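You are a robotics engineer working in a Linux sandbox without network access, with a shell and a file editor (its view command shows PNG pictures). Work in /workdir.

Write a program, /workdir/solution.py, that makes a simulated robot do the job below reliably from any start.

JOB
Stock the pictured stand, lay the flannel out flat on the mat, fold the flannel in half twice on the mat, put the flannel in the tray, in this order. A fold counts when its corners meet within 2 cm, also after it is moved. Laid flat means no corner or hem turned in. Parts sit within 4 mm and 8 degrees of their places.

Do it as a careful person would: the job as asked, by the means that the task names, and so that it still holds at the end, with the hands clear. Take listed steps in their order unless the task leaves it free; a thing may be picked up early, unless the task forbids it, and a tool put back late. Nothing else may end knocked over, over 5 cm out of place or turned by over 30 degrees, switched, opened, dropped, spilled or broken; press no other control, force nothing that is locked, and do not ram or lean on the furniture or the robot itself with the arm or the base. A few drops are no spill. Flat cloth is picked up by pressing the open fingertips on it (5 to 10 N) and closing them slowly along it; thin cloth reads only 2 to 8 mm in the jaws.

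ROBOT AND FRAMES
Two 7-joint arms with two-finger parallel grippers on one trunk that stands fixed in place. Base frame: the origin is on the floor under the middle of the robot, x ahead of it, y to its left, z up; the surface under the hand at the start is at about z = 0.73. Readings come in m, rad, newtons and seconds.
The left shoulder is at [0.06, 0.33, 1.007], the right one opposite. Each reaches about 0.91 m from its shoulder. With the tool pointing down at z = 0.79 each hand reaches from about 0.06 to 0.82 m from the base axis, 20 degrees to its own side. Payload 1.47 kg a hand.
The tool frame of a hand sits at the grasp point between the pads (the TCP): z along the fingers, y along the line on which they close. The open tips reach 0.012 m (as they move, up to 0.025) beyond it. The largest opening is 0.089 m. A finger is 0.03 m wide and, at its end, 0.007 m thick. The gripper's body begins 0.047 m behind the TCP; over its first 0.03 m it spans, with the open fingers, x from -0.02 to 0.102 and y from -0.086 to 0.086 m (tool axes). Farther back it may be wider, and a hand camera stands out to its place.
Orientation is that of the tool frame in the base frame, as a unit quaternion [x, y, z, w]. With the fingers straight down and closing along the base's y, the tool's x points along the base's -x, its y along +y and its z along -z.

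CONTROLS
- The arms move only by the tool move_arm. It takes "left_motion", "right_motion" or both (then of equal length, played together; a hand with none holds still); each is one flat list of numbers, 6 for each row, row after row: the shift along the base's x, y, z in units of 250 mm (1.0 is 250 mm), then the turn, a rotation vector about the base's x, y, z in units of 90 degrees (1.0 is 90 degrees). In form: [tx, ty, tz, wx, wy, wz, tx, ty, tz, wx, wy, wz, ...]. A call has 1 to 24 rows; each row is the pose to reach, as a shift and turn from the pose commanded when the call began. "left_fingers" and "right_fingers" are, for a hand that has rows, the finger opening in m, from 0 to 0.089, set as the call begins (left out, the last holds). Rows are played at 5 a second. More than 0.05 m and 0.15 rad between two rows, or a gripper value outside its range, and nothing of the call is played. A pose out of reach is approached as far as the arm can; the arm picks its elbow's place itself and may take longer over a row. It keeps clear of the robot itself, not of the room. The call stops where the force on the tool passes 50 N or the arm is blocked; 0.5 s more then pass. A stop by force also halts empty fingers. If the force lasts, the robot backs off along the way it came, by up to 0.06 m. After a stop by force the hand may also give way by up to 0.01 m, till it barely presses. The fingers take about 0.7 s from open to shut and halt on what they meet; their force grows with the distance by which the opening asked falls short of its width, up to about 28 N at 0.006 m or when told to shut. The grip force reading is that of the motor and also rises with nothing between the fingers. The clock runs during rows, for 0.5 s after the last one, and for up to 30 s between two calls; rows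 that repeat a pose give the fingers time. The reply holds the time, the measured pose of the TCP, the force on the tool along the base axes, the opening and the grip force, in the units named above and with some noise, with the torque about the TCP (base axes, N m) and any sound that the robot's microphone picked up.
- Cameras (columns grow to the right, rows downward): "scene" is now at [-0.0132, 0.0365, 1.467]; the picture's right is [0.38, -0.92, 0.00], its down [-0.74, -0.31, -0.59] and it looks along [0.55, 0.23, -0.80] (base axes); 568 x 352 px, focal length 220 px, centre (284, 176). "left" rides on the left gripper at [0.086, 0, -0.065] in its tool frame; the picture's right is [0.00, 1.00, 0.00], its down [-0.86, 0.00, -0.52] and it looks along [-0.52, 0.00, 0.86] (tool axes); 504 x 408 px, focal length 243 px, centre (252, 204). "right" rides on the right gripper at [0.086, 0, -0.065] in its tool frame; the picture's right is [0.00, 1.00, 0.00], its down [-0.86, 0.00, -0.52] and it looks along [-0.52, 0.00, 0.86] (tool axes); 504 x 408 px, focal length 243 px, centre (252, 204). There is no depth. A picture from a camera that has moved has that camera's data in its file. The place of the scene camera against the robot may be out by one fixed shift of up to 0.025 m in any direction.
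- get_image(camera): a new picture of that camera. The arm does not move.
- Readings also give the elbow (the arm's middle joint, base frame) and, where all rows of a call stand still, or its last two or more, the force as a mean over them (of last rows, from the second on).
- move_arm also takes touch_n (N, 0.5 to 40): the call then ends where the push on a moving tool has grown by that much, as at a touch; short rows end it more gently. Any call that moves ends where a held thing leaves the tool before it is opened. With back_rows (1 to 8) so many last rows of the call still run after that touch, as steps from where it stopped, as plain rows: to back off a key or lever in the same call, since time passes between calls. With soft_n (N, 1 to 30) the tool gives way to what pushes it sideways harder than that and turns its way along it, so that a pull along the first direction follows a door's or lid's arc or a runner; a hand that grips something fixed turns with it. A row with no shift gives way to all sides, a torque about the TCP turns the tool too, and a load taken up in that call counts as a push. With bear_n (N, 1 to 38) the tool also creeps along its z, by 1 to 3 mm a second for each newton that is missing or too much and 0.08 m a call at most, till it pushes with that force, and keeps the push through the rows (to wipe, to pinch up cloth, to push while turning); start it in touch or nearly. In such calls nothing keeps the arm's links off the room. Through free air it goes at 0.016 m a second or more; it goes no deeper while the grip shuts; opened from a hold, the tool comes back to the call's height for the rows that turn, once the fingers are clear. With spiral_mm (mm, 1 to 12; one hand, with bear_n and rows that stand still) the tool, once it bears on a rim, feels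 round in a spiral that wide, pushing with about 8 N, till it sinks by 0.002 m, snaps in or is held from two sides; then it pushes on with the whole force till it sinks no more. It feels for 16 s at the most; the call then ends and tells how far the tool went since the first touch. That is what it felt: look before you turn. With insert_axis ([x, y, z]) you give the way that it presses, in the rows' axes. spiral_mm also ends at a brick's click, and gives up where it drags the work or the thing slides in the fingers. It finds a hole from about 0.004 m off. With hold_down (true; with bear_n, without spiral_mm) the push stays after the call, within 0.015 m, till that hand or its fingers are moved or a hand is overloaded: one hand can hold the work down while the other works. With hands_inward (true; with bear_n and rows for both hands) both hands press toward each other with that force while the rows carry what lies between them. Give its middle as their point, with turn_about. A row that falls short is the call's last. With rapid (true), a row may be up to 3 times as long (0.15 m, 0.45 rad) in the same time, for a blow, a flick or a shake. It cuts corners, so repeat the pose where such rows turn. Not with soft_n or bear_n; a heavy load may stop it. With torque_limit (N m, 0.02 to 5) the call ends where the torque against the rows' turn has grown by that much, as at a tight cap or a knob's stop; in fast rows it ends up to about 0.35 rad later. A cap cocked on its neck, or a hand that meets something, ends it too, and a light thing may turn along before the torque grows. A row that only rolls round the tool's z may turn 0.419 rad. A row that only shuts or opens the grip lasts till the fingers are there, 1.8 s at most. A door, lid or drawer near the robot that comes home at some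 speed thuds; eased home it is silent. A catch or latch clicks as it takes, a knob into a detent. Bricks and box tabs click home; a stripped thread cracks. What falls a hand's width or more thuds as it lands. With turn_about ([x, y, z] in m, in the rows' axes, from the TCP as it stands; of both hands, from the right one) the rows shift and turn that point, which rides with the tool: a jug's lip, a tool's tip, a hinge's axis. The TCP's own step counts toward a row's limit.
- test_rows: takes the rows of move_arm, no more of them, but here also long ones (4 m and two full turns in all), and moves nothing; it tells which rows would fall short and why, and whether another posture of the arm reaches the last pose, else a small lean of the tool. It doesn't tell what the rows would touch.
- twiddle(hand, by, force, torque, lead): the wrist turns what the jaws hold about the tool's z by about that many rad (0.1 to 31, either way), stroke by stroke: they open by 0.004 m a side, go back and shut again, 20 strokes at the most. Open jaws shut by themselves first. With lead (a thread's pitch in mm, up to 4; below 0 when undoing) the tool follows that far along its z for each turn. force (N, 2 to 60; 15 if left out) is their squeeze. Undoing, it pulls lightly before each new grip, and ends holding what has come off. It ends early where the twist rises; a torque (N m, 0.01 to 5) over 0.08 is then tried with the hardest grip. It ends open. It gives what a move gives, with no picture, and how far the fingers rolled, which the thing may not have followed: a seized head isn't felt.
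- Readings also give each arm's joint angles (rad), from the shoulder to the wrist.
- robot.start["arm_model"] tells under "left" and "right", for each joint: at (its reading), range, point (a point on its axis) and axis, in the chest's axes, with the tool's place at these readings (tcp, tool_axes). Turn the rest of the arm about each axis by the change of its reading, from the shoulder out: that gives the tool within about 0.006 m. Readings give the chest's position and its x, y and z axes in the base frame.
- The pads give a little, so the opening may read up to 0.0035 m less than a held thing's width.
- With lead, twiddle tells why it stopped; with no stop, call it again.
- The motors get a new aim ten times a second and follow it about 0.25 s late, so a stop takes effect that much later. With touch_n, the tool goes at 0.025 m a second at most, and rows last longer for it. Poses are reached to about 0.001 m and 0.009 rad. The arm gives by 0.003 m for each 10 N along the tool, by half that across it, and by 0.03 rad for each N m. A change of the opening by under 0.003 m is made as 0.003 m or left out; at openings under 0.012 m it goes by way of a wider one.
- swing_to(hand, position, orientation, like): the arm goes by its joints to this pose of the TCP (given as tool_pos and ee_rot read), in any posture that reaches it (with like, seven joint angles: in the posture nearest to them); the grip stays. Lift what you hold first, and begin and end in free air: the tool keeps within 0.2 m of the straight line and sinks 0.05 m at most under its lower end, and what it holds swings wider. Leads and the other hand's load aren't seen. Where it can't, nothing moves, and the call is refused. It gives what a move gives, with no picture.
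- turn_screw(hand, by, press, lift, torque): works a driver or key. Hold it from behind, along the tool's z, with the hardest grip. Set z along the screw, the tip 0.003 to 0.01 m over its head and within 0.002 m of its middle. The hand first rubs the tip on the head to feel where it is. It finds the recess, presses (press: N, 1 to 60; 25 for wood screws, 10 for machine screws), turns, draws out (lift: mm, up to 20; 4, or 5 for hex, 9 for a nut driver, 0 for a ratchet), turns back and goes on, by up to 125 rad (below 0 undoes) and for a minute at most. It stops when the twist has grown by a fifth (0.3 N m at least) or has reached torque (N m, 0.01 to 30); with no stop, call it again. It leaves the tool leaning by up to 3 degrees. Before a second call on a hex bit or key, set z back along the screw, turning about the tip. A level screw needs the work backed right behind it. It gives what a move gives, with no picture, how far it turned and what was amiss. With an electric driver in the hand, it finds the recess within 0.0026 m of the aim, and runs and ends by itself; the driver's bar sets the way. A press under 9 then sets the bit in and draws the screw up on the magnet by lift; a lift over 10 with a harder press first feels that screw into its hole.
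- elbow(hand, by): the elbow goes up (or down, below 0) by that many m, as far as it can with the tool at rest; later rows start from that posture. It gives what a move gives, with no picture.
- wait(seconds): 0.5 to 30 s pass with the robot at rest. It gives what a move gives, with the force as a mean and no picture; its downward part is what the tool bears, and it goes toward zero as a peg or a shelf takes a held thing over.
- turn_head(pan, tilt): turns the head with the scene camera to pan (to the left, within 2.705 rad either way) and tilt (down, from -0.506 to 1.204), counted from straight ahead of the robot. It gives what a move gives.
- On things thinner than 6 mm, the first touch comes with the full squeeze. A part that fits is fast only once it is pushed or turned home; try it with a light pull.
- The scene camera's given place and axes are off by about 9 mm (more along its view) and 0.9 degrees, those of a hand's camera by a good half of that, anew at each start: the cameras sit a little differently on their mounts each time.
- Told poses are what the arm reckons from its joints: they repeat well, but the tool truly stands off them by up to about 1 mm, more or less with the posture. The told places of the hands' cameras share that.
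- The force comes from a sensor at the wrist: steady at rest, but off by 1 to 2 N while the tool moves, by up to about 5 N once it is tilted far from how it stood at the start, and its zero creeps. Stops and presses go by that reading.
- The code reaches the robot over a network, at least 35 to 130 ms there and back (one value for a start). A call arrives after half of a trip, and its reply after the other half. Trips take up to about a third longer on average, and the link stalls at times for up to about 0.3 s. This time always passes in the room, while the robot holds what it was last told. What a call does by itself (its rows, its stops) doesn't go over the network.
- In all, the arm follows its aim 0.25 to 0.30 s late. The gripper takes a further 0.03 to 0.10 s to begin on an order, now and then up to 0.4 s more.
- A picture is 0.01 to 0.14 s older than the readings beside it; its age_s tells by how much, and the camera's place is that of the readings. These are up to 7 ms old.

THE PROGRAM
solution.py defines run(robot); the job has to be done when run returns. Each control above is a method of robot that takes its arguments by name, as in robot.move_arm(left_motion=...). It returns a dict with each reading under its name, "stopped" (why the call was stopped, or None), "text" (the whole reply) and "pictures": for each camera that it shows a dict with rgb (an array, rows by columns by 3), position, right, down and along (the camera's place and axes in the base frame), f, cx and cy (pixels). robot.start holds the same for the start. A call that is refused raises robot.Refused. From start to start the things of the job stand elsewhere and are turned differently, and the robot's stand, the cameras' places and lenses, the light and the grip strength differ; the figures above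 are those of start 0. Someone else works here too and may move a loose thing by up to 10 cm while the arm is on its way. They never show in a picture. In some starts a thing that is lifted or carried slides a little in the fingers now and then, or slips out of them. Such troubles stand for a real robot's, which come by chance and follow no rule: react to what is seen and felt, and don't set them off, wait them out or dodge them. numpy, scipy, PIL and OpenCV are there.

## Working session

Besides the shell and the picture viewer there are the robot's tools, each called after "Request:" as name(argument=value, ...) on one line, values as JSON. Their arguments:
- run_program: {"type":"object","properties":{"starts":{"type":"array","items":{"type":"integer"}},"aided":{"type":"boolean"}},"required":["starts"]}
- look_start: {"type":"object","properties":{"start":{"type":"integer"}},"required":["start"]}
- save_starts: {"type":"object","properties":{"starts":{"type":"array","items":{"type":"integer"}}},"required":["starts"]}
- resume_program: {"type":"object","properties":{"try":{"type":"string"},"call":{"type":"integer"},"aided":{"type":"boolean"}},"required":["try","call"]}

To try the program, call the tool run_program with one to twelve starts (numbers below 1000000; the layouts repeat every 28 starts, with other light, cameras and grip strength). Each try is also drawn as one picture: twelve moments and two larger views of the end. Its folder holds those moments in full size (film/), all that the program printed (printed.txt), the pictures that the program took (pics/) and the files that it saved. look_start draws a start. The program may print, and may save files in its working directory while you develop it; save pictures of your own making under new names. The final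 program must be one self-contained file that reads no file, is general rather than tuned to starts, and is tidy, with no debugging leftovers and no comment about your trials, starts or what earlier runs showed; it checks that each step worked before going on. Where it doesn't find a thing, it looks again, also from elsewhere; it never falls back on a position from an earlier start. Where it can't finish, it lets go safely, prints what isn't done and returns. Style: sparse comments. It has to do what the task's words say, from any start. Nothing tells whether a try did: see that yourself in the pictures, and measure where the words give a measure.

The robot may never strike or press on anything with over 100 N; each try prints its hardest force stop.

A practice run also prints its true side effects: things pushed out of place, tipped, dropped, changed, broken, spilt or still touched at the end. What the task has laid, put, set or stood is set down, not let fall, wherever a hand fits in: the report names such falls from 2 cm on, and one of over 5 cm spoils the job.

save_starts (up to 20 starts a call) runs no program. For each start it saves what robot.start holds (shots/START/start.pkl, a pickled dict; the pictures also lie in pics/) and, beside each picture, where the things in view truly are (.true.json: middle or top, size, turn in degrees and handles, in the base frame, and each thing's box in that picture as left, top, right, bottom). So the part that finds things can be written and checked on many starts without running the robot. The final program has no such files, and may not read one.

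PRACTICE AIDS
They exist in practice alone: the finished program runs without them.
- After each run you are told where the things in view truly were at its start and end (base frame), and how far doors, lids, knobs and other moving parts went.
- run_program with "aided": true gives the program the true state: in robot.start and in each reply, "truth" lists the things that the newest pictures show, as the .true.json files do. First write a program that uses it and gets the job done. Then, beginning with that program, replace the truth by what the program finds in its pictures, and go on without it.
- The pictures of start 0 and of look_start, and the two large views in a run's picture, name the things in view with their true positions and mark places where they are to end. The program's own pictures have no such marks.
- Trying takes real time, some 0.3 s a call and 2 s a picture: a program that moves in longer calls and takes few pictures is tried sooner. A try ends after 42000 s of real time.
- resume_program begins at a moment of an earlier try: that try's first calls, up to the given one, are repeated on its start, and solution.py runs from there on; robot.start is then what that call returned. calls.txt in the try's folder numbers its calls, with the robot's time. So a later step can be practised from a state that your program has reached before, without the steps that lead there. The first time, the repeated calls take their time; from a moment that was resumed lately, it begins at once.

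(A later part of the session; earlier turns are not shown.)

```bash
cd /workdir; sed -n 258,332p src/50_cloth.py; cat src/90_main.py
```

```text
                path.append((min(up, 0.3) - 0.02, up))
            path.append((0, self.bench.support(end) - TABLE + 0.012))
            self.carry({hand: [Stop(self.tips(hand)[:2] + end - middle[:2] - short * way, height, self.rig.aim[hand].yaw)
                               for short, height in path] for hand in pinches}, way, 0.025, rest=1)
            self.holding = pinches
            self.release(way, 0.03)


class Folder(Hands):
    """Spreads the flannel, folds it twice and lays it in the tray."""
    HANDY = vec(0.38, 0.16)
    MOST_STEPS = 28

    def __init__(self, bench):
        super().__init__(bench)
        self.place, self.laid_edge = bench[MAT].p[:2], []
        self.repeats, self.doubts, self.leeway = 0, 0, 0.0

    def look(self, height=0.42, top=HEM.top):
        """The outline from above; where it is cut off or missing, the hand looks again from elsewhere."""
        bench, place, found = self.bench, self.place, []
        hand = "left" if place[1] > 0.03 else "right"
        bench.park(other_hand(hand))
        bench.unwind(hand)
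        for attempt, shift in enumerate([(0, 0), (0, 0), (0.05, -0.15), (-0.1, 0.15), (0.1, 0.1), (-0.1, -0.1)]):
            view = bench.view_of(hand, place, height + 0.02 * min(attempt, 3), -PI / 2, 0.12)
            outline = Outline(view, place, 0.9, bench.support(place) - TABLE + top)
            found += [outline] * bool(outline.found)
            if outline.whole and (norm(outline.middle - place) < 0.07 or attempt > 0):
                break
            place, height = outline.middle if outline.found else bench[MAT].p[:2] + shift, 0.42
            if outline.found and not outline.whole:
                place = place + 0.025 * (attempt + 1) * unit(outline.points[~outline.seen].mean(0) - place)
        if not found:
            raise Trouble("the flannel was not found")
        outline = found[-1] if found[-1].whole else max(found, key=lambda outline: outline.area)
        self.place = outline.middle
        dbg("outline %.3f uneven %.1f" % (outline.area / SIDE ** 2, 1000 * outline.unevenness()), outline.size, cloth_truth(), "fill %.3f" % (outline.area / outline.size.prod()), outline.whole)
        return outline

    def spot(self, toward, length, width, run_up):
        """A handy place on the mat for a rectangle that is laid along a heading, clear of other things and with room for the run-up."""
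        bench, options = self.bench, []
        rim = np.array([vec(place * [length, width] / 2, 0.008) for place in grid(*[np.linspace(-1, 1, 11)] * 2) if np.abs(place).max() > 0.99])
        touchdown = grid([-length / 2 - run_up], np.linspace(-width, width, 11) / 2, [0])
        leeway = MAT.size[:2] / 2 - turned(toward).apply(rim).max(0)[:2]
        for x, y, turn in grid(np.linspace(-leeway[0], leeway[0], 17), np.linspace(-leeway[1], leeway[1], 23), (-0.1, -0.05, 0, 0.05, 0.1)):
            middle = bench[MAT].p + [x, y, 0]
            points, line = (turned(toward + turn).apply(part) + middle for part in (rim, touchdown))
            rooms = vec(bench[MAT].inset(points).min() + 0.006, -bench[TRAY].inset(points).max() - 0.02, 0.003 - bench[BOARD].inset(points).max(),
                        bench[STAND].distance(points).min(), bench[LEAFLET].distance(points).min() - 0.04)
            short = max(0, bench[TRAY].inset(line).max() + 0.005, bench[LEAFLET].inset(line).max() + 0.005)
            far_right = points[np.argmax(points @ [1, -1, 0])]
            stretch = rises(norm((far_right - SHOULDER["right"])[:2]), 0.685, 0.703) * (length == SIDE)
            handiness = 2 * np.abs(middle[:2] - self.HANDY).sum() + 0.5 * (abs(turn) + stretch) + 10 * max(0, middle[1] - 0.3)
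            options.append((np.exp(-rooms / 0.012).sum() + handiness + 6 * short, Spot(middle[:2], heading(toward + turn), max(0.03, run_up - short))))
        return min(options, key=lambda option: option[0])[1]

    # ---- laying it out flat

    @staticmethod
    def pinches(hand, tip, side):
        """Ways of pinching a tip: a flat one across the hem that leaves it on that side, a rolled one across its point."""
        rolled = 1 - rises(tip.angle, 0.9, 1.3)
        for (twist, inset), flip in itertools.product(((0, 0), (0.4, 0), (-0.4, 0), (0.8, 0), (1.2, 0), (0, 0.009), (0, 0.022)), (0, PI)):
            along = heading(angle_of(tip.ways[side]) + side * (rolled * tip.angle / 2 + twist))
            flat = Pinch.across(hand, tip.p, along, side * left_of(along), HEM, flip, inset)
            share = max(rolled, rises(twist, 0.2, 0.8))
            offset = (1 - share) * flat.offset + share * 0.022 * unit(tip.ways[1] + tip.ways[-1])
            cost = 0.1 * (flip != 0) + 1.2 * abs(twist) + 45 * inset
            yield flat._replace(offset=offset, cost=cost).with_bite(drift=HEM.drift * (share < 0.5))

    @staticmethod
    def laying(pair, spot, span):
        """The stops that trail the hanging flannel onto the mat, from its far side toward the robot."""

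# ---------------------------------------------------------------- the job

def run(robot):
    bench = Bench(Rig(robot))
    try:
        bench.survey()
    except Exception as trouble:
        print(f"Neither the stand nor the flannel is done: {trouble}.")
        return
    for worker, undone in ((Stocker(bench), "The stand is not fully stocked"), (Folder(bench), "The flannel is not folded and in the tray")):
        try:
            worker.run()
        except Exception as trouble:
            print(f"{undone}: {trouble}.")
            dbg(__import__("traceback").format_exc()[-900:])
            bench.bumps = 0
            with contextlib.suppress(Trouble, robot.Refused):
                worker.let_go()
    with contextlib.suppress(Trouble, robot.Refused):
        for hand in HANDS:
            bench.park(hand)
```

```bash
cd /workdir; cat src/40_outline.py src/45_room.py
```

```text
# ---------------------------------------------------------------- seeing the flannel

Tip = namedtuple("Tip", "p index angle ways")


def purple(view):
    """Above 0 where a pixel has the flannel's colour."""
    _, red, green = view.tones.transpose(2, 0, 1)
    return np.minimum(red - green - 0.4, 3 * np.minimum(-green - 0.1, red + 0.03))


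def crossing(first, second):
    """Where the lines through two runs of points cross."""
    normals = [np.linalg.svd(points - points.mean(0))[2][1] for points in (first, second)]
    return np.linalg.lstsq(normals, [normal @ points.mean(0) for normal, points in zip(normals, (first, second))], rcond=None)[0]


class Outline:
    """The flannel's outline on the table as one picture shows it, counter-clockwise."""
    STEP = 0.002

    def __init__(self, view, middle, size, height):
        self.view, self.plan = view, Plan(middle, size, 0.0012, TABLE + height)
        image, seen = self.plan.draw(view, purple(view))
        labels, count = ndimage.label(ndimage.binary_opening((image > 0) & seen, iterations=1))
        sizes = np.bincount(labels.ravel(), minlength=2)[1:]
        self.mask = ndimage.binary_fill_holes(labels == np.argmax(sizes) + 1)
        self.area, self.tips = self.mask.sum() * self.plan.cell ** 2, []
        self.found = self.whole = self.area > 0.0008
        if self.found:
            self.trace(cv2.distanceTransform(np.pad(seen[1:-1, 1:-1], 1).astype(np.uint8), cv2.DIST_L2, 3) * self.plan.cell)

    def trace(self, margin):
        pixels = max(cv2.findContours(self.mask.astype(np.uint8), cv2.RETR_EXTERNAL, cv2.CHAIN_APPROX_NONE)[0], key=len)[:, 0]
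        points = ndimage.gaussian_filter1d(self.plan.place(pixels), 1.0, axis=0, mode="wrap")
        points = points if cv2.contourArea(points.astype(np.float32), True) > 0 else points[::-1]
        run = vec(0, np.cumsum(norm(np.roll(points, -1, 0) - points)))
        self.points = np.column_stack([np.interp(np.arange(0, run[-1], self.STEP), run, vec(column, column[0])) for column in points.T])
        self.inside = self.plan.places[self.mask][::7]
        self.middle = self.inside.mean(0)
        open_view = sample(margin, self.plan.pixel(self.points)[None])[0] > 0.005
        self.whole, self.seen = open_view.all(), open_view
        ahead, behind = (np.roll(self.points, -k, 0) - self.points for k in (14, -14))
        angles = (angle_of(behind.T) - angle_of(ahead.T)) % (2 * PI)
        sharpest = (angles == ndimage.minimum_filter1d(angles, 15, mode="wrap")) & ndimage.minimum_filter1d(open_view, 15, mode="wrap")
        self.tips = [self.tip_at(index, angles[index]) for index in np.flatnonzero(sharpest & (angles < 2.5))]

    def tip_at(self, index, angle):
        legs = {side: self.points[(index + side * np.arange(3, 18)) % len(self.points)] for side in (1, -1)}
        p, sharp = self.points[index], crossing(*legs.values())
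        p = sharp if norm(sharp - p) < 0.005 else p
        return Tip(p, index, angle, {side: unit(leg[6:].mean(0) - p) for side, leg in legs.items()})

    def covers(self, place):
        return sample(self.mask.astype(np.uint8), self.plan.pixel(place)[None, None])[0, 0] > 0

    @cached_property
    def box(self):
        """The corners of the smallest rectangle round the outline: near left, near right, far right, far left."""
        corners = cv2.boxPoints(cv2.minAreaRect(self.points.astype(np.float32))).astype(float)
        corners = corners[np.argsort(angle_of((corners - self.middle).T))]
        return np.roll(corners, -np.argmax([unit(corners[k] - corners[(k + 1) % 4]) @ heading(1.4) for k in range(4)]), 0)

    @cached_property
    def corners(self):
        return np.array([self.tip_at(np.argmin(norm(self.points - corner)), PI / 2).p for corner in self.box])

    @property
    def size(self):
        """The width and the length of that rectangle, as the robot faces it."""
        return norm(self.box[1:3] - self.box[:2])

    def unevenness(self):
        """By how much the outline falls short of the flat flannel's, in m."""
        sides, diagonals = norm(np.roll(self.corners, -1, 0) - self.corners), norm(self.corners[:2] - self.corners[2:])
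        return max(SIDE - sides.min(), 1.414 * SIDE - diagonals.mean(), SIDE - self.area / SIDE)

    def beside(self, side, shares):
        """The points of the outline at these shares of the way along a side: 0 near, 1 right, 2 far, 3 left."""
        start, end = self.box[side % 4], self.box[(side + 1) % 4]
        return self.points[[np.argmin(norm(self.points - start - share * (end - start))) for share in shares]]

    @cached_property
    def frame(self):
        """Where the lines of the four sides cross."""
        sides = [self.beside(side, np.linspace(0.1, 0.9, 25)) for side in range(4)]
        return np.array([crossing(sides[k - 1], sides[k]) for k in range(4)])

    def shear(self):
        """By how much the right side is ahead of the left one, either way."""
        return np.ptp(norm(self.frame[:2] - self.frame[2:])) / 1.414

    def bluntness(self):
        """How much is missing of the bluntest corner."""
        return max(((corner - self.points) @ unit(corner - self.middle)).min() for corner in self.frame)

    def midline(self, side):
        """The points of a side and of the opposite one that lie halfway between the other two."""
        shares = np.linspace(0.08, 0.24, 9)
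        inner = np.array([(self.beside(side + 1, run) + self.beside(side + 3, 1 - run)).mean(0) / 2 for run in (shares, 1 - shares)])
        way = unit(inner[1] - inner[0])
        return np.array([inner[0] + way * ((self.beside(side + k, (0.45, 0.5, 0.55)).mean(0) - inner[0]) @ way) for k in (0, 2)])

    def crease_ends(self):
        """The ends of the near side, left and right; stray corners further back do not shift them."""
        near, shares = self.beside(0, np.linspace(0.1, 0.9, 25)), np.linspace(0.1, 0.35, 12)
        along = np.linalg.svd(near - near.mean(0))[2][0]
        return np.array([near.mean(0) + along * ((side.mean(0) - near.mean(0)) @ along) for side in (self.beside(3, 1 - shares), self.beside(1, shares))])

    def curl(self, corner, view):
        """About how high a corner stands: by that much it seems to stick out in a low view from over the cloth."""
        low = Outline(view, corner, 0.34, self.plan.z - TABLE)
        points = low.points[low.seen] if low.found else np.zeros((0, 2))
        beyond = np.array([-cv2.pointPolygonTest(self.points.astype(np.float32), tuple(point), True) for point in points])
        tip, hems = beyond[norm(points - corner) < 0.035], beyond[np.abs(norm(points - corner) - 0.09) < 0.03]
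        return tip.max() - np.median(hems) if len(tip) and len(hems) else 0.0

    def is_folded(self, width, length, leeway):
        """Whether it is a rectangle of this size; layers that do not meet make it larger and leave its corners empty."""
        excess = self.size - [width, length] - 0.002
        return bool((np.abs(excess) < 0.0095 + leeway).all() and self.area > (0.962 - 4 * leeway) * self.size.prod())

    def open_side(self):
        """The ends of the side at which a strip or a packet unfolds; none if it is neither."""
        return self.box[1:3] if self.is_folded(SIDE / 2, SIDE, 0.035) else self.box[2:] if self.is_folded(SIDE / 2, SIDE / 2, 0.025) else []

    def outermost(self, place, way):
        """The point of the outline near a place that sticks out most along a way."""
        offsets = self.points - place
        return self.points[np.argmax(offsets @ way - 8 * norm(offsets) ** 2)]

    def unmoved(self, views):
        """Whether new pictures show each side of the outline where it was."""
        ahead = np.roll(self.points, -4, 0) - np.roll(self.points, 4, 0)
        inward = 0.008 * left_of(ahead.T).T / norm(ahead)[:, None]
        seen, agrees = np.zeros((2, len(ahead)), bool)
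        for view in views:
            inner, outer = (view.project(np.insert(self.points + side * inward, 2, self.plan.z, 1)) for side in (1, -1))
            shown = view.shows(inner) & view.shows(outer)
            seen |= shown
            agrees |= shown & (sample(purple(view), inner[None])[0] > 0) & (sample(purple(view), outer[None])[0] < 0)
        sides = [seen & (inward @ unit(a - b) > 0.006) for a, b in zip(self.box, np.roll(self.box, 1, 0))]
        dbg("unmoved", [(side.sum(), agrees[side].sum()) for side in sides])
        return all(agrees[side].mean() > 0.4 for side in sides if side.sum() > 20)

    def tip_near(self, place, into):
        """The nearest tip from which the cloth lies the way into; None if there is none."""
        tips = [tip for tip in self.tips if norm(tip.p - place) < 0.03 and tip.angle < 2.2 and unit(tip.ways[1] + tip.ways[-1]) @ unit(into) > 0.6]
        return min(tips, key=lambda tip: norm(tip.p - place)).p if tips else None

    def hems(self):
        """Pairs of tips that may be the two ends of a hem, the likeliest first, each with a cost."""
        found, count, spread = [], len(self.points), rises(self.area / SIDE ** 2, 0.35, 0.7)
        for a, b in itertools.permutations(self.tips, 2):
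            length = norm(b.p - a.p)
            if (b.index - a.index) % count < 0.55 * count and 0.1 < length < SIDE + 0.02:
                outside = np.mean((self.inside - a.p) @ left_of(unit(b.p - a.p)) < -0.004)
                blunt = sum(2 * rises(tip.angle, 1.7, 2.5) + 0.8 * abs(tip.angle - 0.6 - spread) for tip in (a, b))
                found.append((blunt + 14 * outside + abs(SIDE - length) * (4 + 14 * spread) + 25 * max(0, 0.16 - length), a, b))
        return sorted(found, key=lambda hem: hem[0])


# ---------------------------------------------------------------- making room on the mat

def footprint(thing):
    return thing.point(grid(np.linspace(-1, 1, 9), np.linspace(-1, 1, 9), [0]) * thing.shape.size / 2)


def shifted(thing, shift, turn):
    return Thing(thing.shape, thing.p + vec(shift, 0), turned(turn) * thing.rot)


def tray_heading(tray):
    """The one of the tray's two ways along which the wrists can lay the flannel in."""
    return wrap(tray.yaw, -0.25, PI / 2)


class Clearer:
    """Slides the tray and the leaflet off the mat, by less than would put them out of place."""
    MOST_SHIFT = 0.042

    def __init__(self, bench):
        self.bench, self.rig = bench, bench.rig

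    def find_tray(self):
        bench, place = self.bench, self.bench[TRAY].p
        for attempt in range(4):
            views = [bench.view_of("right", place, 0.33 + 0.03 * attempt, yaw - attempt, 0.15) for yaw in (-1.6, -0.5)[:1 + (attempt > 0)]]
            tray = find_level(TRAY, views, place, np.arange(0, PI / 2, 0.04))
            dbg("tray", tray.score, against_truth(tray))
            if tray.score > 0.4 and norm(tray.p - place) < 0.04:
                return bench.note(tray)
            place = tray.p if tray.score > 0.3 else place
        return bench[TRAY]

    def check_leaflet(self, goal):
        bench, front = self.bench, goal.point([-0.12, 0, 0])[:2]
        bench.park("right")
        leaflet = find_leaflet([bench.view_of("left", front + [0, y], 0.34, -PI / 2, 0.1) for y in (-0.08, 0.08)], goal)
        dbg("leaflet", leaflet.score, against_truth(leaflet), leaflet.p, leaflet.yaw, "goal", goal.p, goal.yaw)
        if leaflet.score > 0.2:
            bench.note(leaflet)

    def tray_goal(self, tray):
        """Where the tray is least in the way and well turned; None if it is good enough where it is."""
        def cost(place):
            hull = footprint(place)
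            crowding = max(0, self.bench[MAT].inset(hull).max()) + max(0, 0.01 - self.bench[LEAFLET].distance(hull).min())
            return crowding + 0.2 * max(0, abs(tray_heading(place) + 0.25) - 0.4)

        goals = [(shifted(tray, (0, -shift), turn), 0.1 * shift + 0.01 * abs(turn))
                 for shift, turn in grid(np.linspace(0, self.MOST_SHIFT, 5), np.linspace(-0.4, 0.4, 17))]
        goal = min(goals, key=lambda option: cost(option[0]) + option[1])[0]
        return goal if cost(goal) < cost(tray) - 0.012 else None

    def slide_tray(self, tray, goal):
        """Takes the tray by its rim and slides it."""
        rig, bench, options = self.rig, self.bench, []
        for side, flip in grid(np.arange(4) * PI / 2, (-PI / 2, PI / 2)):
            rim = vec(heading(side) * (TRAY.size[0] / 2 - 0.003), -0.001)
            yaw = wrap(tray.yaw + side + flip, azimuth("right", tray.point(rim)) - PI)
            poses = [Pose.by_point(place.point(rim), yaw + wrap(place.yaw - tray.yaw)) for place in (tray, goal)]
            if all(within_reach("right", pose) and bench.hand_room(pose, 0.04, 0, skip=[TRAY]) > 0 for pose in poses):
                options.append((heading(tray.yaw + side) @ [0.3, 1] + 0.1 * abs(yaw - rig.aim["right"].yaw), poses))
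        if not options:
            return
        start, end = min(options, key=lambda option: option[0])[1]
        if not bench.travel("right", start.moved(0.04 * UP), fingers=0.035):
            return
        seen = fit(tray, [rig.look("right")], (6, 4, 3, 2), LEVEL)
        dbg("tray again", seen.score, seen.p - tray.p, "goal", goal.p - tray.p, goal.yaw - tray.yaw)
        if seen.score > 0.3 and norm(seen.p - tray.p) < 0.008 and rig.go("right", start, step=0.005, rest=1, touch_n=6):
            rig.stay("right", 2, fingers=0.014)
            rig.stay("right", 2, fingers=0)
            dbg("tray grip", rig.gap("right"), rig.force("right"))
            if rig.gap("right") > 0.001:
                rig.go("right", end, step=0.004, rest=2, touch_n=15)
            dbg("tray slid", rig.gap("right"), rig.force("right"), rig.pose("right").p - end.p)
            rig.stay("right", 3, fingers=0.03)
        rig.go("right", rig.pose("right").moved(0.05 * UP), step=0.02, rest=1)

    def pusher(self, hand, start, end):
        """Poses before and after a push on the leaflet's front in which only the fingertips touch it."""
        bench, way = self.bench, heading(self.bench[LEAFLET].yaw)
        body = hand_points(0.0, 0.0)[hand_points(0.0, 0.0)[:, 2] < -0.03]
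        for lean, turn in sorted(grid((0.2, 0.35, 0.5), np.arange(-1.6, 1.7, 0.4)), key=lambda pair: pair[0] + 0.2 * abs(pair[1])):
            yaw = wrap(angle_of(way) + turn, azimuth(hand, start) - PI)
            tips = vec(way, 0) * (0.015 * abs(np.cos(turn)) + 0.007 * abs(np.sin(turn)))
            before, touching, after = (Pose.by_point(place - tips, yaw, lean * way) for place in (start - vec(0.02 * way, 0), start, end))
            if within_reach(hand, before) and within_reach(hand, after) and bench.room(touching.point(body)) > 0:
                return before, after
        return None

    def push_leaflet(self):
        """Pushes the leaflet back and square with the fingertips of both hands, low on its front."""
        rig, bench, leaflet = self.rig, self.bench, self.bench[LEAFLET]
        if bench[MAT].inset(footprint(leaflet)).max() < 0.003:
            return
        turn = np.clip(-leaflet.yaw, -0.3, 0.3)
        goal = shifted(leaflet, 0.034 * heading(leaflet.yaw + turn / 2), turn)
        pushes = {hand: self.pusher(hand, *(place.point([-0.0855, side, -0.1025]) for place in (leaflet, goal)))
                  for hand, side in zip(HANDS, (0.13, -0.13))}
        dbg("pushes", [push and (push[0].p, push[0].yaw, push[0].lean) for push in pushes.values()])
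        if all(pushes.values()) and all(bench.travel(hand, pushes[hand][0], fingers=0) for hand in HANDS):
            rig.move({hand: [pushes[hand][1]] for hand in HANDS}, step=0.004, rest=1, touch_n=18)
            dbg("pushed", rig.now["stopped"], rig.force("left"), rig.force("right"))
            rig.move({hand: [rig.aim[hand].moved([-0.03, 0, 0.08])] for hand in HANDS}, step=0.02)
            self.check_leaflet(goal)

    def run(self):
        self.bench.park("left")
        for _ in range(2):
            tray = self.find_tray()
            goal = self.tray_goal(tray)
            if goal is None:
                break
            self.slide_tray(tray, goal)
            after = self.find_tray()
            if norm(after.p - tray.p) > 0.004 or abs(wrap(after.yaw - tray.yaw, 0, PI / 2)) > 0.05:
                break
        self.push_leaflet()
```

```bash
cd /workdir; cat src/10_core.py src/28_bench.py
```

```text
"""Stocks the polishing stand, then spreads the flannel, folds it twice and lays it in the tray."""
import contextlib
import copy
import itertools
from collections import namedtuple
from functools import cached_property, lru_cache

import cv2
import numpy as np
from scipy import ndimage
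from scipy.optimize import least_squares
from scipy.spatial import cKDTree
from scipy.spatial.transform import Rotation as Rot

PI = np.pi
UP = np.array([0.0, 0.0, 1.0])
TABLE = 0.73
BOARD_TOP = TABLE + 0.01
TRAY_FLOOR = TABLE + 0.004
SIDE = 0.335
OPEN = 0.089
HANDS = ("left", "right")
SHOULDER = {"left": np.array([0.06, 0.33, 1.007]), "right": np.array([0.06, -0.33, 1.007])}
CAMERA_MOUNT = np.array([0.086, 0.0, -0.065])
CAMERA_AXES = np.array([[0, 1, 0], [-0.855, 0, -0.519], [-0.519, 0, 0.855]]).T
POINTING_DOWN = Rot.from_quat([0, 1, 0, 0])


class Trouble(Exception):
    """A step could not be done."""


def vec(*parts):
    return np.hstack(parts).astype(float)


def norm(v):
    return np.linalg.norm(v, axis=-1)


def unit(v):
    return np.asarray(v, float) / max(np.linalg.norm(v), 1e-9)


def heading(angle):
    return np.array([np.cos(angle), np.sin(angle)])


def angle_of(v):
    return np.arctan2(v[1], v[0])


def left_of(v):
    return np.array([-v[1], v[0]])


def wrap(angle, about=0.0, period=2 * PI):
    return (angle - about + period / 2) % period - period / 2 + about


def turned(yaw):
    return Rot.from_rotvec(yaw * UP)


def rises(values, low, high):
    return np.clip((values - low) / (high - low), 0, 1)


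def grid(*axes):
    return np.array(list(itertools.product(*axes)), float)


# ---------------------------------------------------------------- the hands

def tip_reach(gap):
    """How far the fingertips stand beyond the TCP; they swing on an arc."""
    return float(np.interp(gap, [0, 0.02, 0.035, 0.05, 0.07, OPEN], [0.0255, 0.0257, 0.025, 0.0235, 0.019, 0.012]))


def finger_points(gap, side, reach):
    return np.vstack([grid((-0.015, 0, 0.015), side * (gap / 2 + vec(0, 0.007 + 0.45 * back)), [reach - back])
                      for back in np.linspace(0, reach + 0.047, 7)])


@lru_cache(maxsize=None)
def hand_points(gap, shut_to):
    """Points all over a hand whose fingers close from one opening to another."""
    body = grid(np.linspace(-0.02, 0.02, 3), np.linspace(-0.086, 0.086, 9), (-0.047, -0.077))
    camera = grid(np.linspace(0.04, 0.102, 4), np.linspace(-0.03, 0.03, 4), (-0.047, -0.09))
    wrist = np.array([vec((0.052 if z < 0.2 else 0.06) * heading(a), -z) for a in np.arange(12) * PI / 6 for z in np.arange(0.09, 0.42, 0.04)])
    return np.vstack([body, camera, wrist] + [finger_points(gap, side, tip_reach(shut_to)) for side in (-1, 1)])


class Pose:
    """A tool pose: place, yaw (not wrapped) and lean (the level way in which the fingers point, in rad)."""

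    def __init__(self, p, yaw, lean=(0.0, 0.0)):
        self.p, self.yaw, self.lean = np.array(p, float), float(yaw), np.array(lean, float)

    @staticmethod
    def of(p, rot, near_yaw):
        z = rot.apply(UP)
        lean = unit(z[:2]) * np.arctan2(norm(z[:2]), -z[2])
        x = (Pose.tilt(lean).inv() * rot).apply([1, 0, 0])
        return Pose(p, wrap(angle_of(-x), near_yaw), lean)

    @staticmethod
    def tilt(lean):
        return Rot.from_rotvec([lean[1], -lean[0], 0.0])

    @staticmethod
    def by_point(place, yaw, lean=(0.0, 0.0), point=(0.0, 0.0, 0.0255)):
        """The pose that brings a point of the tool (the shut fingertips, if none is named) to a place."""
        pose = Pose(place, yaw, lean)
        return pose.moved(-pose.rot.apply(point))

    @cached_property
    def rot(self):
        return Pose.tilt(self.lean) * turned(self.yaw) * POINTING_DOWN

    def point(self, local):
        return self.p + self.rot.apply(local)

    def moved(self, shift):
        return Pose(self.p + shift, self.yaw, self.lean)

    def at_height(self, z):
        return Pose(vec(self.p[:2], z), self.yaw, self.lean)

    def backed(self, distance):
        return Pose(self.point(-distance * UP), self.yaw, self.lean)

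    def toward(self, other, share):
        return Pose(self.p + share * (other.p - self.p), self.yaw + share * (other.yaw - self.yaw),
                    self.lean + share * (other.lean - self.lean))


def azimuth(hand, p):
    return angle_of(np.asarray(p)[:2] - SHOULDER[hand][:2])


def wrist_slack(hand, pose):
    """How far the last joint is from its end stop, in rad; the stop is where the camera faces the shoulder."""
    turn = pose.yaw - azimuth(hand, pose.point([0, 0, -0.25]))
    return min(-0.09 - turn, turn + 6.19)


def reach_slack(hand, pose):
    """How much farther the arm could stretch, in m."""
    axis = pose.rot.apply(UP)
    flange = pose.p - 0.247 * axis - SHOULDER[hand]
    across = flange - axis * (flange @ axis)
    return 0.64 - norm(flange - 0.076 * unit(across))


def within_reach(hand, pose):
    return wrist_slack(hand, pose) > 0.3 and reach_slack(hand, pose) > 0.005


def other_hand(hand):
    return HANDS[hand == "left"]


def apart(first, second):
    """The room between the two hands at these poses."""
    a, b = (pose.point(hand_points(0.05, 0)) for pose in (first, second))
    return cKDTree(a).query(b)[0].min()


def viewpoint(target, height, yaw, slant=0.0):
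    """The pose whose camera is height above the target and sees it clear of the fingers, slant off the plumb line."""
    ahead = heading(yaw)
    eye = vec(np.asarray(target)[:2] - ahead * height * np.tan(slant), TABLE + height)
    return Pose.by_point(eye, yaw, ahead * (slant - 0.3), CAMERA_MOUNT)


class Rig:
    """The robot, with the poses last commanded and the corrections of the hand cameras' mounts."""

    def __init__(self, robot):
        self.robot, self.now, self.sounds = robot, robot.start, ""
        self.aim = {hand: self.pose(hand) for hand in HANDS}
        self.mount = {hand: np.zeros(6) for hand in HANDS}

    def pose(self, hand):
        p, wrist = np.array(self.now[hand + "_tool_pos"]), self.now[hand + "_joint angles"][6]
        near_yaw = azimuth(hand, p) - PI + (wrist if hand == "left" else -wrist)
        return Pose.of(p, Rot.from_quat(self.now[hand + "_ee_rot"]), near_yaw)

    def force(self, hand):
        return np.array(self.now.get(hand + "_mean force", self.now[hand + "_wrist_force"]))

    def gap(self, hand):
        return self.now[hand + "_finger_gap"]

    def bumped(self):
        return "leant on" in self.now["text"] or "was blocked" in self.now["text"]

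    def rows(self, hand, poses):
        start = self.aim[hand]
        back = start.rot.inv()
        return [float(x) for q in poses for x in vec((q.p - start.p) / 0.25, (q.rot * back).as_rotvec() / (PI / 2))]

    def play(self, tracks, fingers=None, **options):
        """Plays a pose a row for each hand. Returns whether all rows ran to their end."""
        count = len(next(iter(tracks.values())))
        for first in range(0, count, 24):
            part = {hand: track[first:first + 24] for hand, track in tracks.items()}
            call = {hand + "_motion": self.rows(hand, poses) for hand, poses in part.items()}
            if fingers is not None and first == 0:
                call.update({hand + "_fingers": float(np.clip(fingers, 0, OPEN)) for hand in part})
            self.now = self.robot.move_arm(**call, **options)
            self.sounds += "".join(text for text in self.now["text"].splitlines() if text.startswith("heard"))
            whole = not self.now["stopped"] and "out of reach" not in self.now["text"]
            for hand, poses in part.items():
                rested = len(poses) > 1 and poses[-1] is poses[-2] and norm(self.force(hand)) < 2.5
                self.aim[hand] = poses[-1] if whole and not options and not rested else self.pose(hand)
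            if not whole:
                return False
        return True

    def tracks(self, routes, step, rest):
        """Cuts routes (waypoints for each hand, None to stay) into rows of at most step metres."""
        tracks = {hand: [self.aim[hand]] for hand in routes}
        for goals in zip(*routes.values()):
            legs = [(track[-1], goal or track[-1]) for track, goal in zip(tracks.values(), goals)]
            size = max(max(norm(b.p - a.p) / step, np.hypot(b.yaw - a.yaw, norm(b.lean - a.lean)) / 0.13) for a, b in legs)
            count = max(1, int(np.ceil(size)))
            for track, (a, b) in zip(tracks.values(), legs):
                track += [a.toward(b, (k + 1) / count) for k in range(count)]
        return {hand: track[1:] + track[-1:] * rest for hand, track in tracks.items()}

    def move(self, routes, step=0.04, fingers=None, rest=0, **options):
        return self.play(self.tracks(routes, step, rest), fingers, **options)

    def go(self, hand, *route, **options):
        return self.move({hand: route}, **options)

    def stay(self, hands, rows=1, fingers=None, **options):
        hands = [hands] if isinstance(hands, str) else hands
        return self.play({hand: [self.aim[hand]] * rows for hand in hands}, fingers, **options)

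    def settle(self, hand, pose, step=0.02):
        """Goes to a pose and works off what the arm misses it by."""
        for _ in range(3):
            if not self.go(hand, pose, step=step, rest=2):
                return False
            there = self.pose(hand)
            if norm(there.p - pose.p) < 0.0004 and (there.rot * pose.rot.inv()).magnitude() < 0.005:
                break
        return True

    def can_play(self, routes):
        """Asks the robot whether the arms could follow these routes."""
        tracks = self.tracks(routes, 0.2, 0)
        count = len(next(iter(tracks.values())))
        picks = np.unique(np.linspace(0, count - 1, min(count, 24)).round().astype(int))
        reply = self.robot.test_rows(**{hand + "_motion": self.rows(hand, [track[k] for k in picks])
                                        for hand, track in tracks.items()})
        return "every row is in reach" in reply["text"]

    def swing(self, hand, pose):
        """Goes to a pose in free air by the joints, ending with the elbow up."""
        sign, bearing = (-1 if hand == "left" else 1), azimuth(hand, pose.p)
        like = [sign * bearing, 0.0, 0.0, 1.8, 0.0, 1.3, -sign * (pose.yaw - bearing + PI)]
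        try:
            self.now = self.robot.swing_to(hand=hand, position=pose.p.tolist(), orientation=pose.rot.as_quat().tolist(),
                                           like=[float(angle) for angle in like])
        except self.robot.Refused:
            return False
        self.aim[hand] = pose
        return self.stay(hand, 2)

    def raise_elbow(self, hand):
        """Gets an elbow that has sunk toward the other arm out of its way."""
        aside = left_of(heading(azimuth(hand, self.aim[hand].p))) @ (self.now[hand + "_elbow"] - SHOULDER[hand])[:2]
        if aside * np.sign(SHOULDER[hand][1]) < -0.05:
            with contextlib.suppress(self.robot.Refused):
                self.now = self.robot.elbow(hand=hand, by=0.1)
            dbg("elbow", hand, aside, self.now[hand + "_elbow"], self.now[hand + "_joint angles"])

    def look(self, hand):
        picture = self.robot.get_image(camera=hand)["pictures"][hand]
        return View(picture, self.mount[hand], self.gap(hand))


# ---------------------------------------------------------------- the work bench

class Bench:
    """What is known to stand on the table, and moves that keep clear of it."""

    def __init__(self, rig):
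        self.rig, self.things, self.bumps = rig, {}, 0
        self.wall, self.lowest = np.inf, TABLE

    def __getitem__(self, shape):
        return self.things[shape]

    def note(self, thing):
        self.things[thing.shape] = thing
        return thing

    def room(self, points, skip=(), floor=TABLE + 0.001):
        """How far points keep from all things but those skipped, beyond the berth that each needs."""
        rooms = [thing.distance(points).min() - shape.berth for shape, thing in self.things.items() if shape not in skip and shape is not MAT]
        sill = 0.055 * (points[:, 2] > TABLE + 0.3)
        return min(rooms + [points[:, 2].min() - floor, self.wall - (points[:, 1] + sill).max()])

    def hand_room(self, pose, gap=OPEN, shut_to=None, **options):
        return self.room(pose.point(hand_points(round(gap, 3), round(gap if shut_to is None else shut_to, 3))), **options)

    def support(self, place):
        return BOARD_TOP if self[BOARD].inset(place)[0] > 0 else TRAY_FLOOR if self[TRAY].inset(place)[0] > 0 else TABLE

    def route(self, hand, goal, load=None):
        """The lowest clear way up, over and down to a goal; load is a held thing in the tool's frame."""
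        start, gap, skip = self.rig.aim[hand], self.rig.gap(hand), [load.shape] if load else []
        points = np.vstack([hand_points(round(gap, 2), 0)] + ([load.hull()] if load else []))
        middle, other = start.toward(goal, 0.5), self.rig.aim[other_hand(hand)]
        inner = Pose(vec(0.38, np.clip(middle.p[1], -0.1, 0.55), 0), middle.yaw)
        aside = [Pose(pose.p + 0.14 * unit((pose.p - other.p) * [1, 1, 0]), pose.yaw) for pose in (start, goal)]
        berth = min(0.04, apart(start, other), apart(goal, other)) - 0.008
        for via in ([], [inner], aside):
            for z in np.arange(max(TABLE + 0.04, self.lowest), TABLE + 0.3, 0.01):
                way = [pose.at_height(max(z, pose.p[2])) for pose in [start] + via + [goal]]
                steps = [a.toward(b, share) for a, b in zip(way, way[1:]) for share in np.linspace(0, 1, 9)]
                if all(self.room(pose.point(points), skip) > (0.006 if load else 0.015) for pose in steps):
                    if all(apart(pose, other) > berth for pose in steps):
                        return way + [goal]
                    break
        return [start.at_height(max(start.p[2], TABLE + 0.2)), goal.at_height(max(goal.p[2], TABLE + 0.2)), goal]

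    def travel(self, hand, goal, load=None, fingers=None):
        """Takes a hand to a goal; where the arm's posture is in the way, it swings into a new one up in the air."""
        rig, route = self.rig, self.route(hand, goal, load)
        if not rig.can_play({hand: route}):
            here = rig.aim[hand]
            above = [pose.at_height(max(pose.p[2], TABLE + 0.18)) for pose in (here, goal)]
            inner = Pose(vec(0.4, np.clip(goal.p[1], -0.1, 0.55), TABLE + 0.2), goal.yaw)
            rig.go(hand, above[0])
            if not rig.swing(hand, inner) or not rig.can_play({hand: self.route(hand, goal, load)}):
                return False
            route = self.route(hand, goal, load)
        arrived = rig.go(hand, *route, step=0.03 if load else 0.045, fingers=fingers, rest=2)
        if not arrived and rig.bumped():
            self.back_off(hand)
        return arrived

    def back_off(self, hand):
        """Frees an arm that has met something: toward the open middle of the table and upright."""
        self.bumps += 1
        here = self.rig.pose(hand)
        away = vec(0.05 * unit(vec(0.42, 0.25) - here.p[:2]), 0.01)
        self.rig.go(hand, Pose(here.p + away, here.yaw, here.lean / 2), step=0.01, rest=2)
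        if self.bumps > 4:
            raise Trouble("an arm keeps meeting something")

    def park(self, hand):
        pose = Pose((0.36, 0.52, TABLE + 0.22), -1.8) if hand == "left" else Pose((0.33, -0.17, TABLE + 0.22), -1.6)
        if norm(self.rig.aim[hand].p - pose.p) > 0.02:
            self.travel(hand, pose)

    def unwind(self, hand):
        """Brings an arm whose shoulder has wound up back into its plain posture."""
        if abs(self.rig.now[hand + "_joint angles"][2]) > 1.1:
            pose = Pose((0.43, 0.38 if hand == "left" else -0.17, TABLE + 0.24), -1.7)
            dbg("unwind", hand, self.rig.now[hand + "_joint angles"])
            if self.travel(hand, pose):
                self.rig.swing(hand, pose)
            dbg("unwound", hand, self.rig.now[hand + "_joint angles"])

    def view_of(self, hand, target, height, yaw, slant):
        """A picture of a spot, from the wanted side or the nearest one that is free and in reach."""
        for turn, more in sorted(grid(np.arange(-3, 3.1, 0.3), (0, 0.2, 0.4)), key=lambda pair: abs(pair[0]) + 2 * pair[1]):
            pose = viewpoint(target, height, yaw + turn, slant + more)
            if within_reach(hand, pose) and self.hand_room(pose) > 0.015 and self.travel(hand, pose, fingers=OPEN):
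                break
        return self.rig.look(hand)

    def find(self, search, views, hand, place, sure=0.35):
        """Notes what a search of the pictures finds; while that is doubtful, the hand looks again from other sides."""
        for attempt in range(4):
            thing = search(views)
            if thing.score > sure:
                return self.note(thing)
            views = views + [self.view_of(hand, place + 0.07 * heading(2 * attempt + k), 0.4, -0.5 - attempt - k, 0.2) for k in (0, 1.5)]
        raise Trouble(f"the {thing.shape.name} was not found")

    def survey(self):
        """Looks round with both hands, calibrates their cameras and finds everything."""
        rig, pictures = self.rig, {hand: [] for hand in HANDS}
        tours = {"left": [((0.56, 0.56), -0.3, 0.25), ((0.36, 0.58), -0.3, 0.1), ((0.46, 0.6), -1.6, 0.15),
                          ((0.39, 0.58), -3.0, 0.2), ((0.46, 0.6), -4.4, 0.3)],
                 "right": [((0.58, 0.14), 0.15, 0.5), ((0.42, -0.04), -0.3, 0.2), ((0.42, -0.1), -1.6, 0.1),
                           ((0.36, -0.05), -3.0, 0.2), ((0.44, 0.16), -4.4, 0.45)]}
        rig.move({hand: [rig.aim[hand].at_height(max(rig.aim[hand].p[2], TABLE + 0.28))] for hand in HANDS}, fingers=OPEN)
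        for stops in zip(*tours.values()):
            rig.move({hand: [viewpoint(target, 0.37, yaw, slant)] for hand, (target, yaw, slant) in zip(tours, stops)}, rest=2)
            for hand in HANDS:
                pictures[hand].append(rig.look(hand).picture)
        rig.move({"left": [Pose((0.4, 0.56, 1.0), -3.0)], "right": [Pose((0.3, -0.22, 1.0), -3.0)]})
        views = {}
        for hand, middle in (("left", (0.45, 0.5)), ("right", (0.45, 0.0))):
            rig.mount[hand] = calibrate(pictures[hand], middle)
            views[hand] = [View(picture, rig.mount[hand]) for picture in pictures[hand]]
        both = views["left"] + views["right"]
        self.find(find_leaflet, both, "left", vec(0.55, 0.2), 0.2)
        self.find(find_mat, both, "left", vec(0.47, 0.2))
        for shape, hand, place, yaws in ((BOARD, "left", vec(0.45, 0.55), np.arange(-0.5, 0.5, 0.03)),
                                         (TRAY, "right", vec(0.45, -0.08), np.arange(0, PI / 2, 0.04))):
            self.find(lambda seen: find_level(shape, seen, place, yaws), views[hand], hand, place)
        self.wall = find_wall(views["left"], self[BOARD])
        self.note(find_stand(views["left"], self[BOARD].p + [0.04, 0, 0], 0.66))
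        for shape in PARTS:
            self.note(find_part(shape, views["left"], self[BOARD].p, 0.62))
```

```bash
cd /workdir; ls runs | tail -30; ls runs/049_start350; cat runs/049_start350/printed.txt
```

```text
045_start299
045_start301
045_start304
045_start307
046_start283
047_start283
048_start310
048_start318
048_start319
048_start320
048_start321
048_start324
048_start325
048_start327
048_start330
048_start331
048_start333
048_start335
049_start336
049_start339
049_start340
049_start342
049_start343
049_start346
049_start350
049_start351
049_start355
049_start356
049_start362
049_start363cat: runs/049_start350/printed.txt: No such file or directory
```

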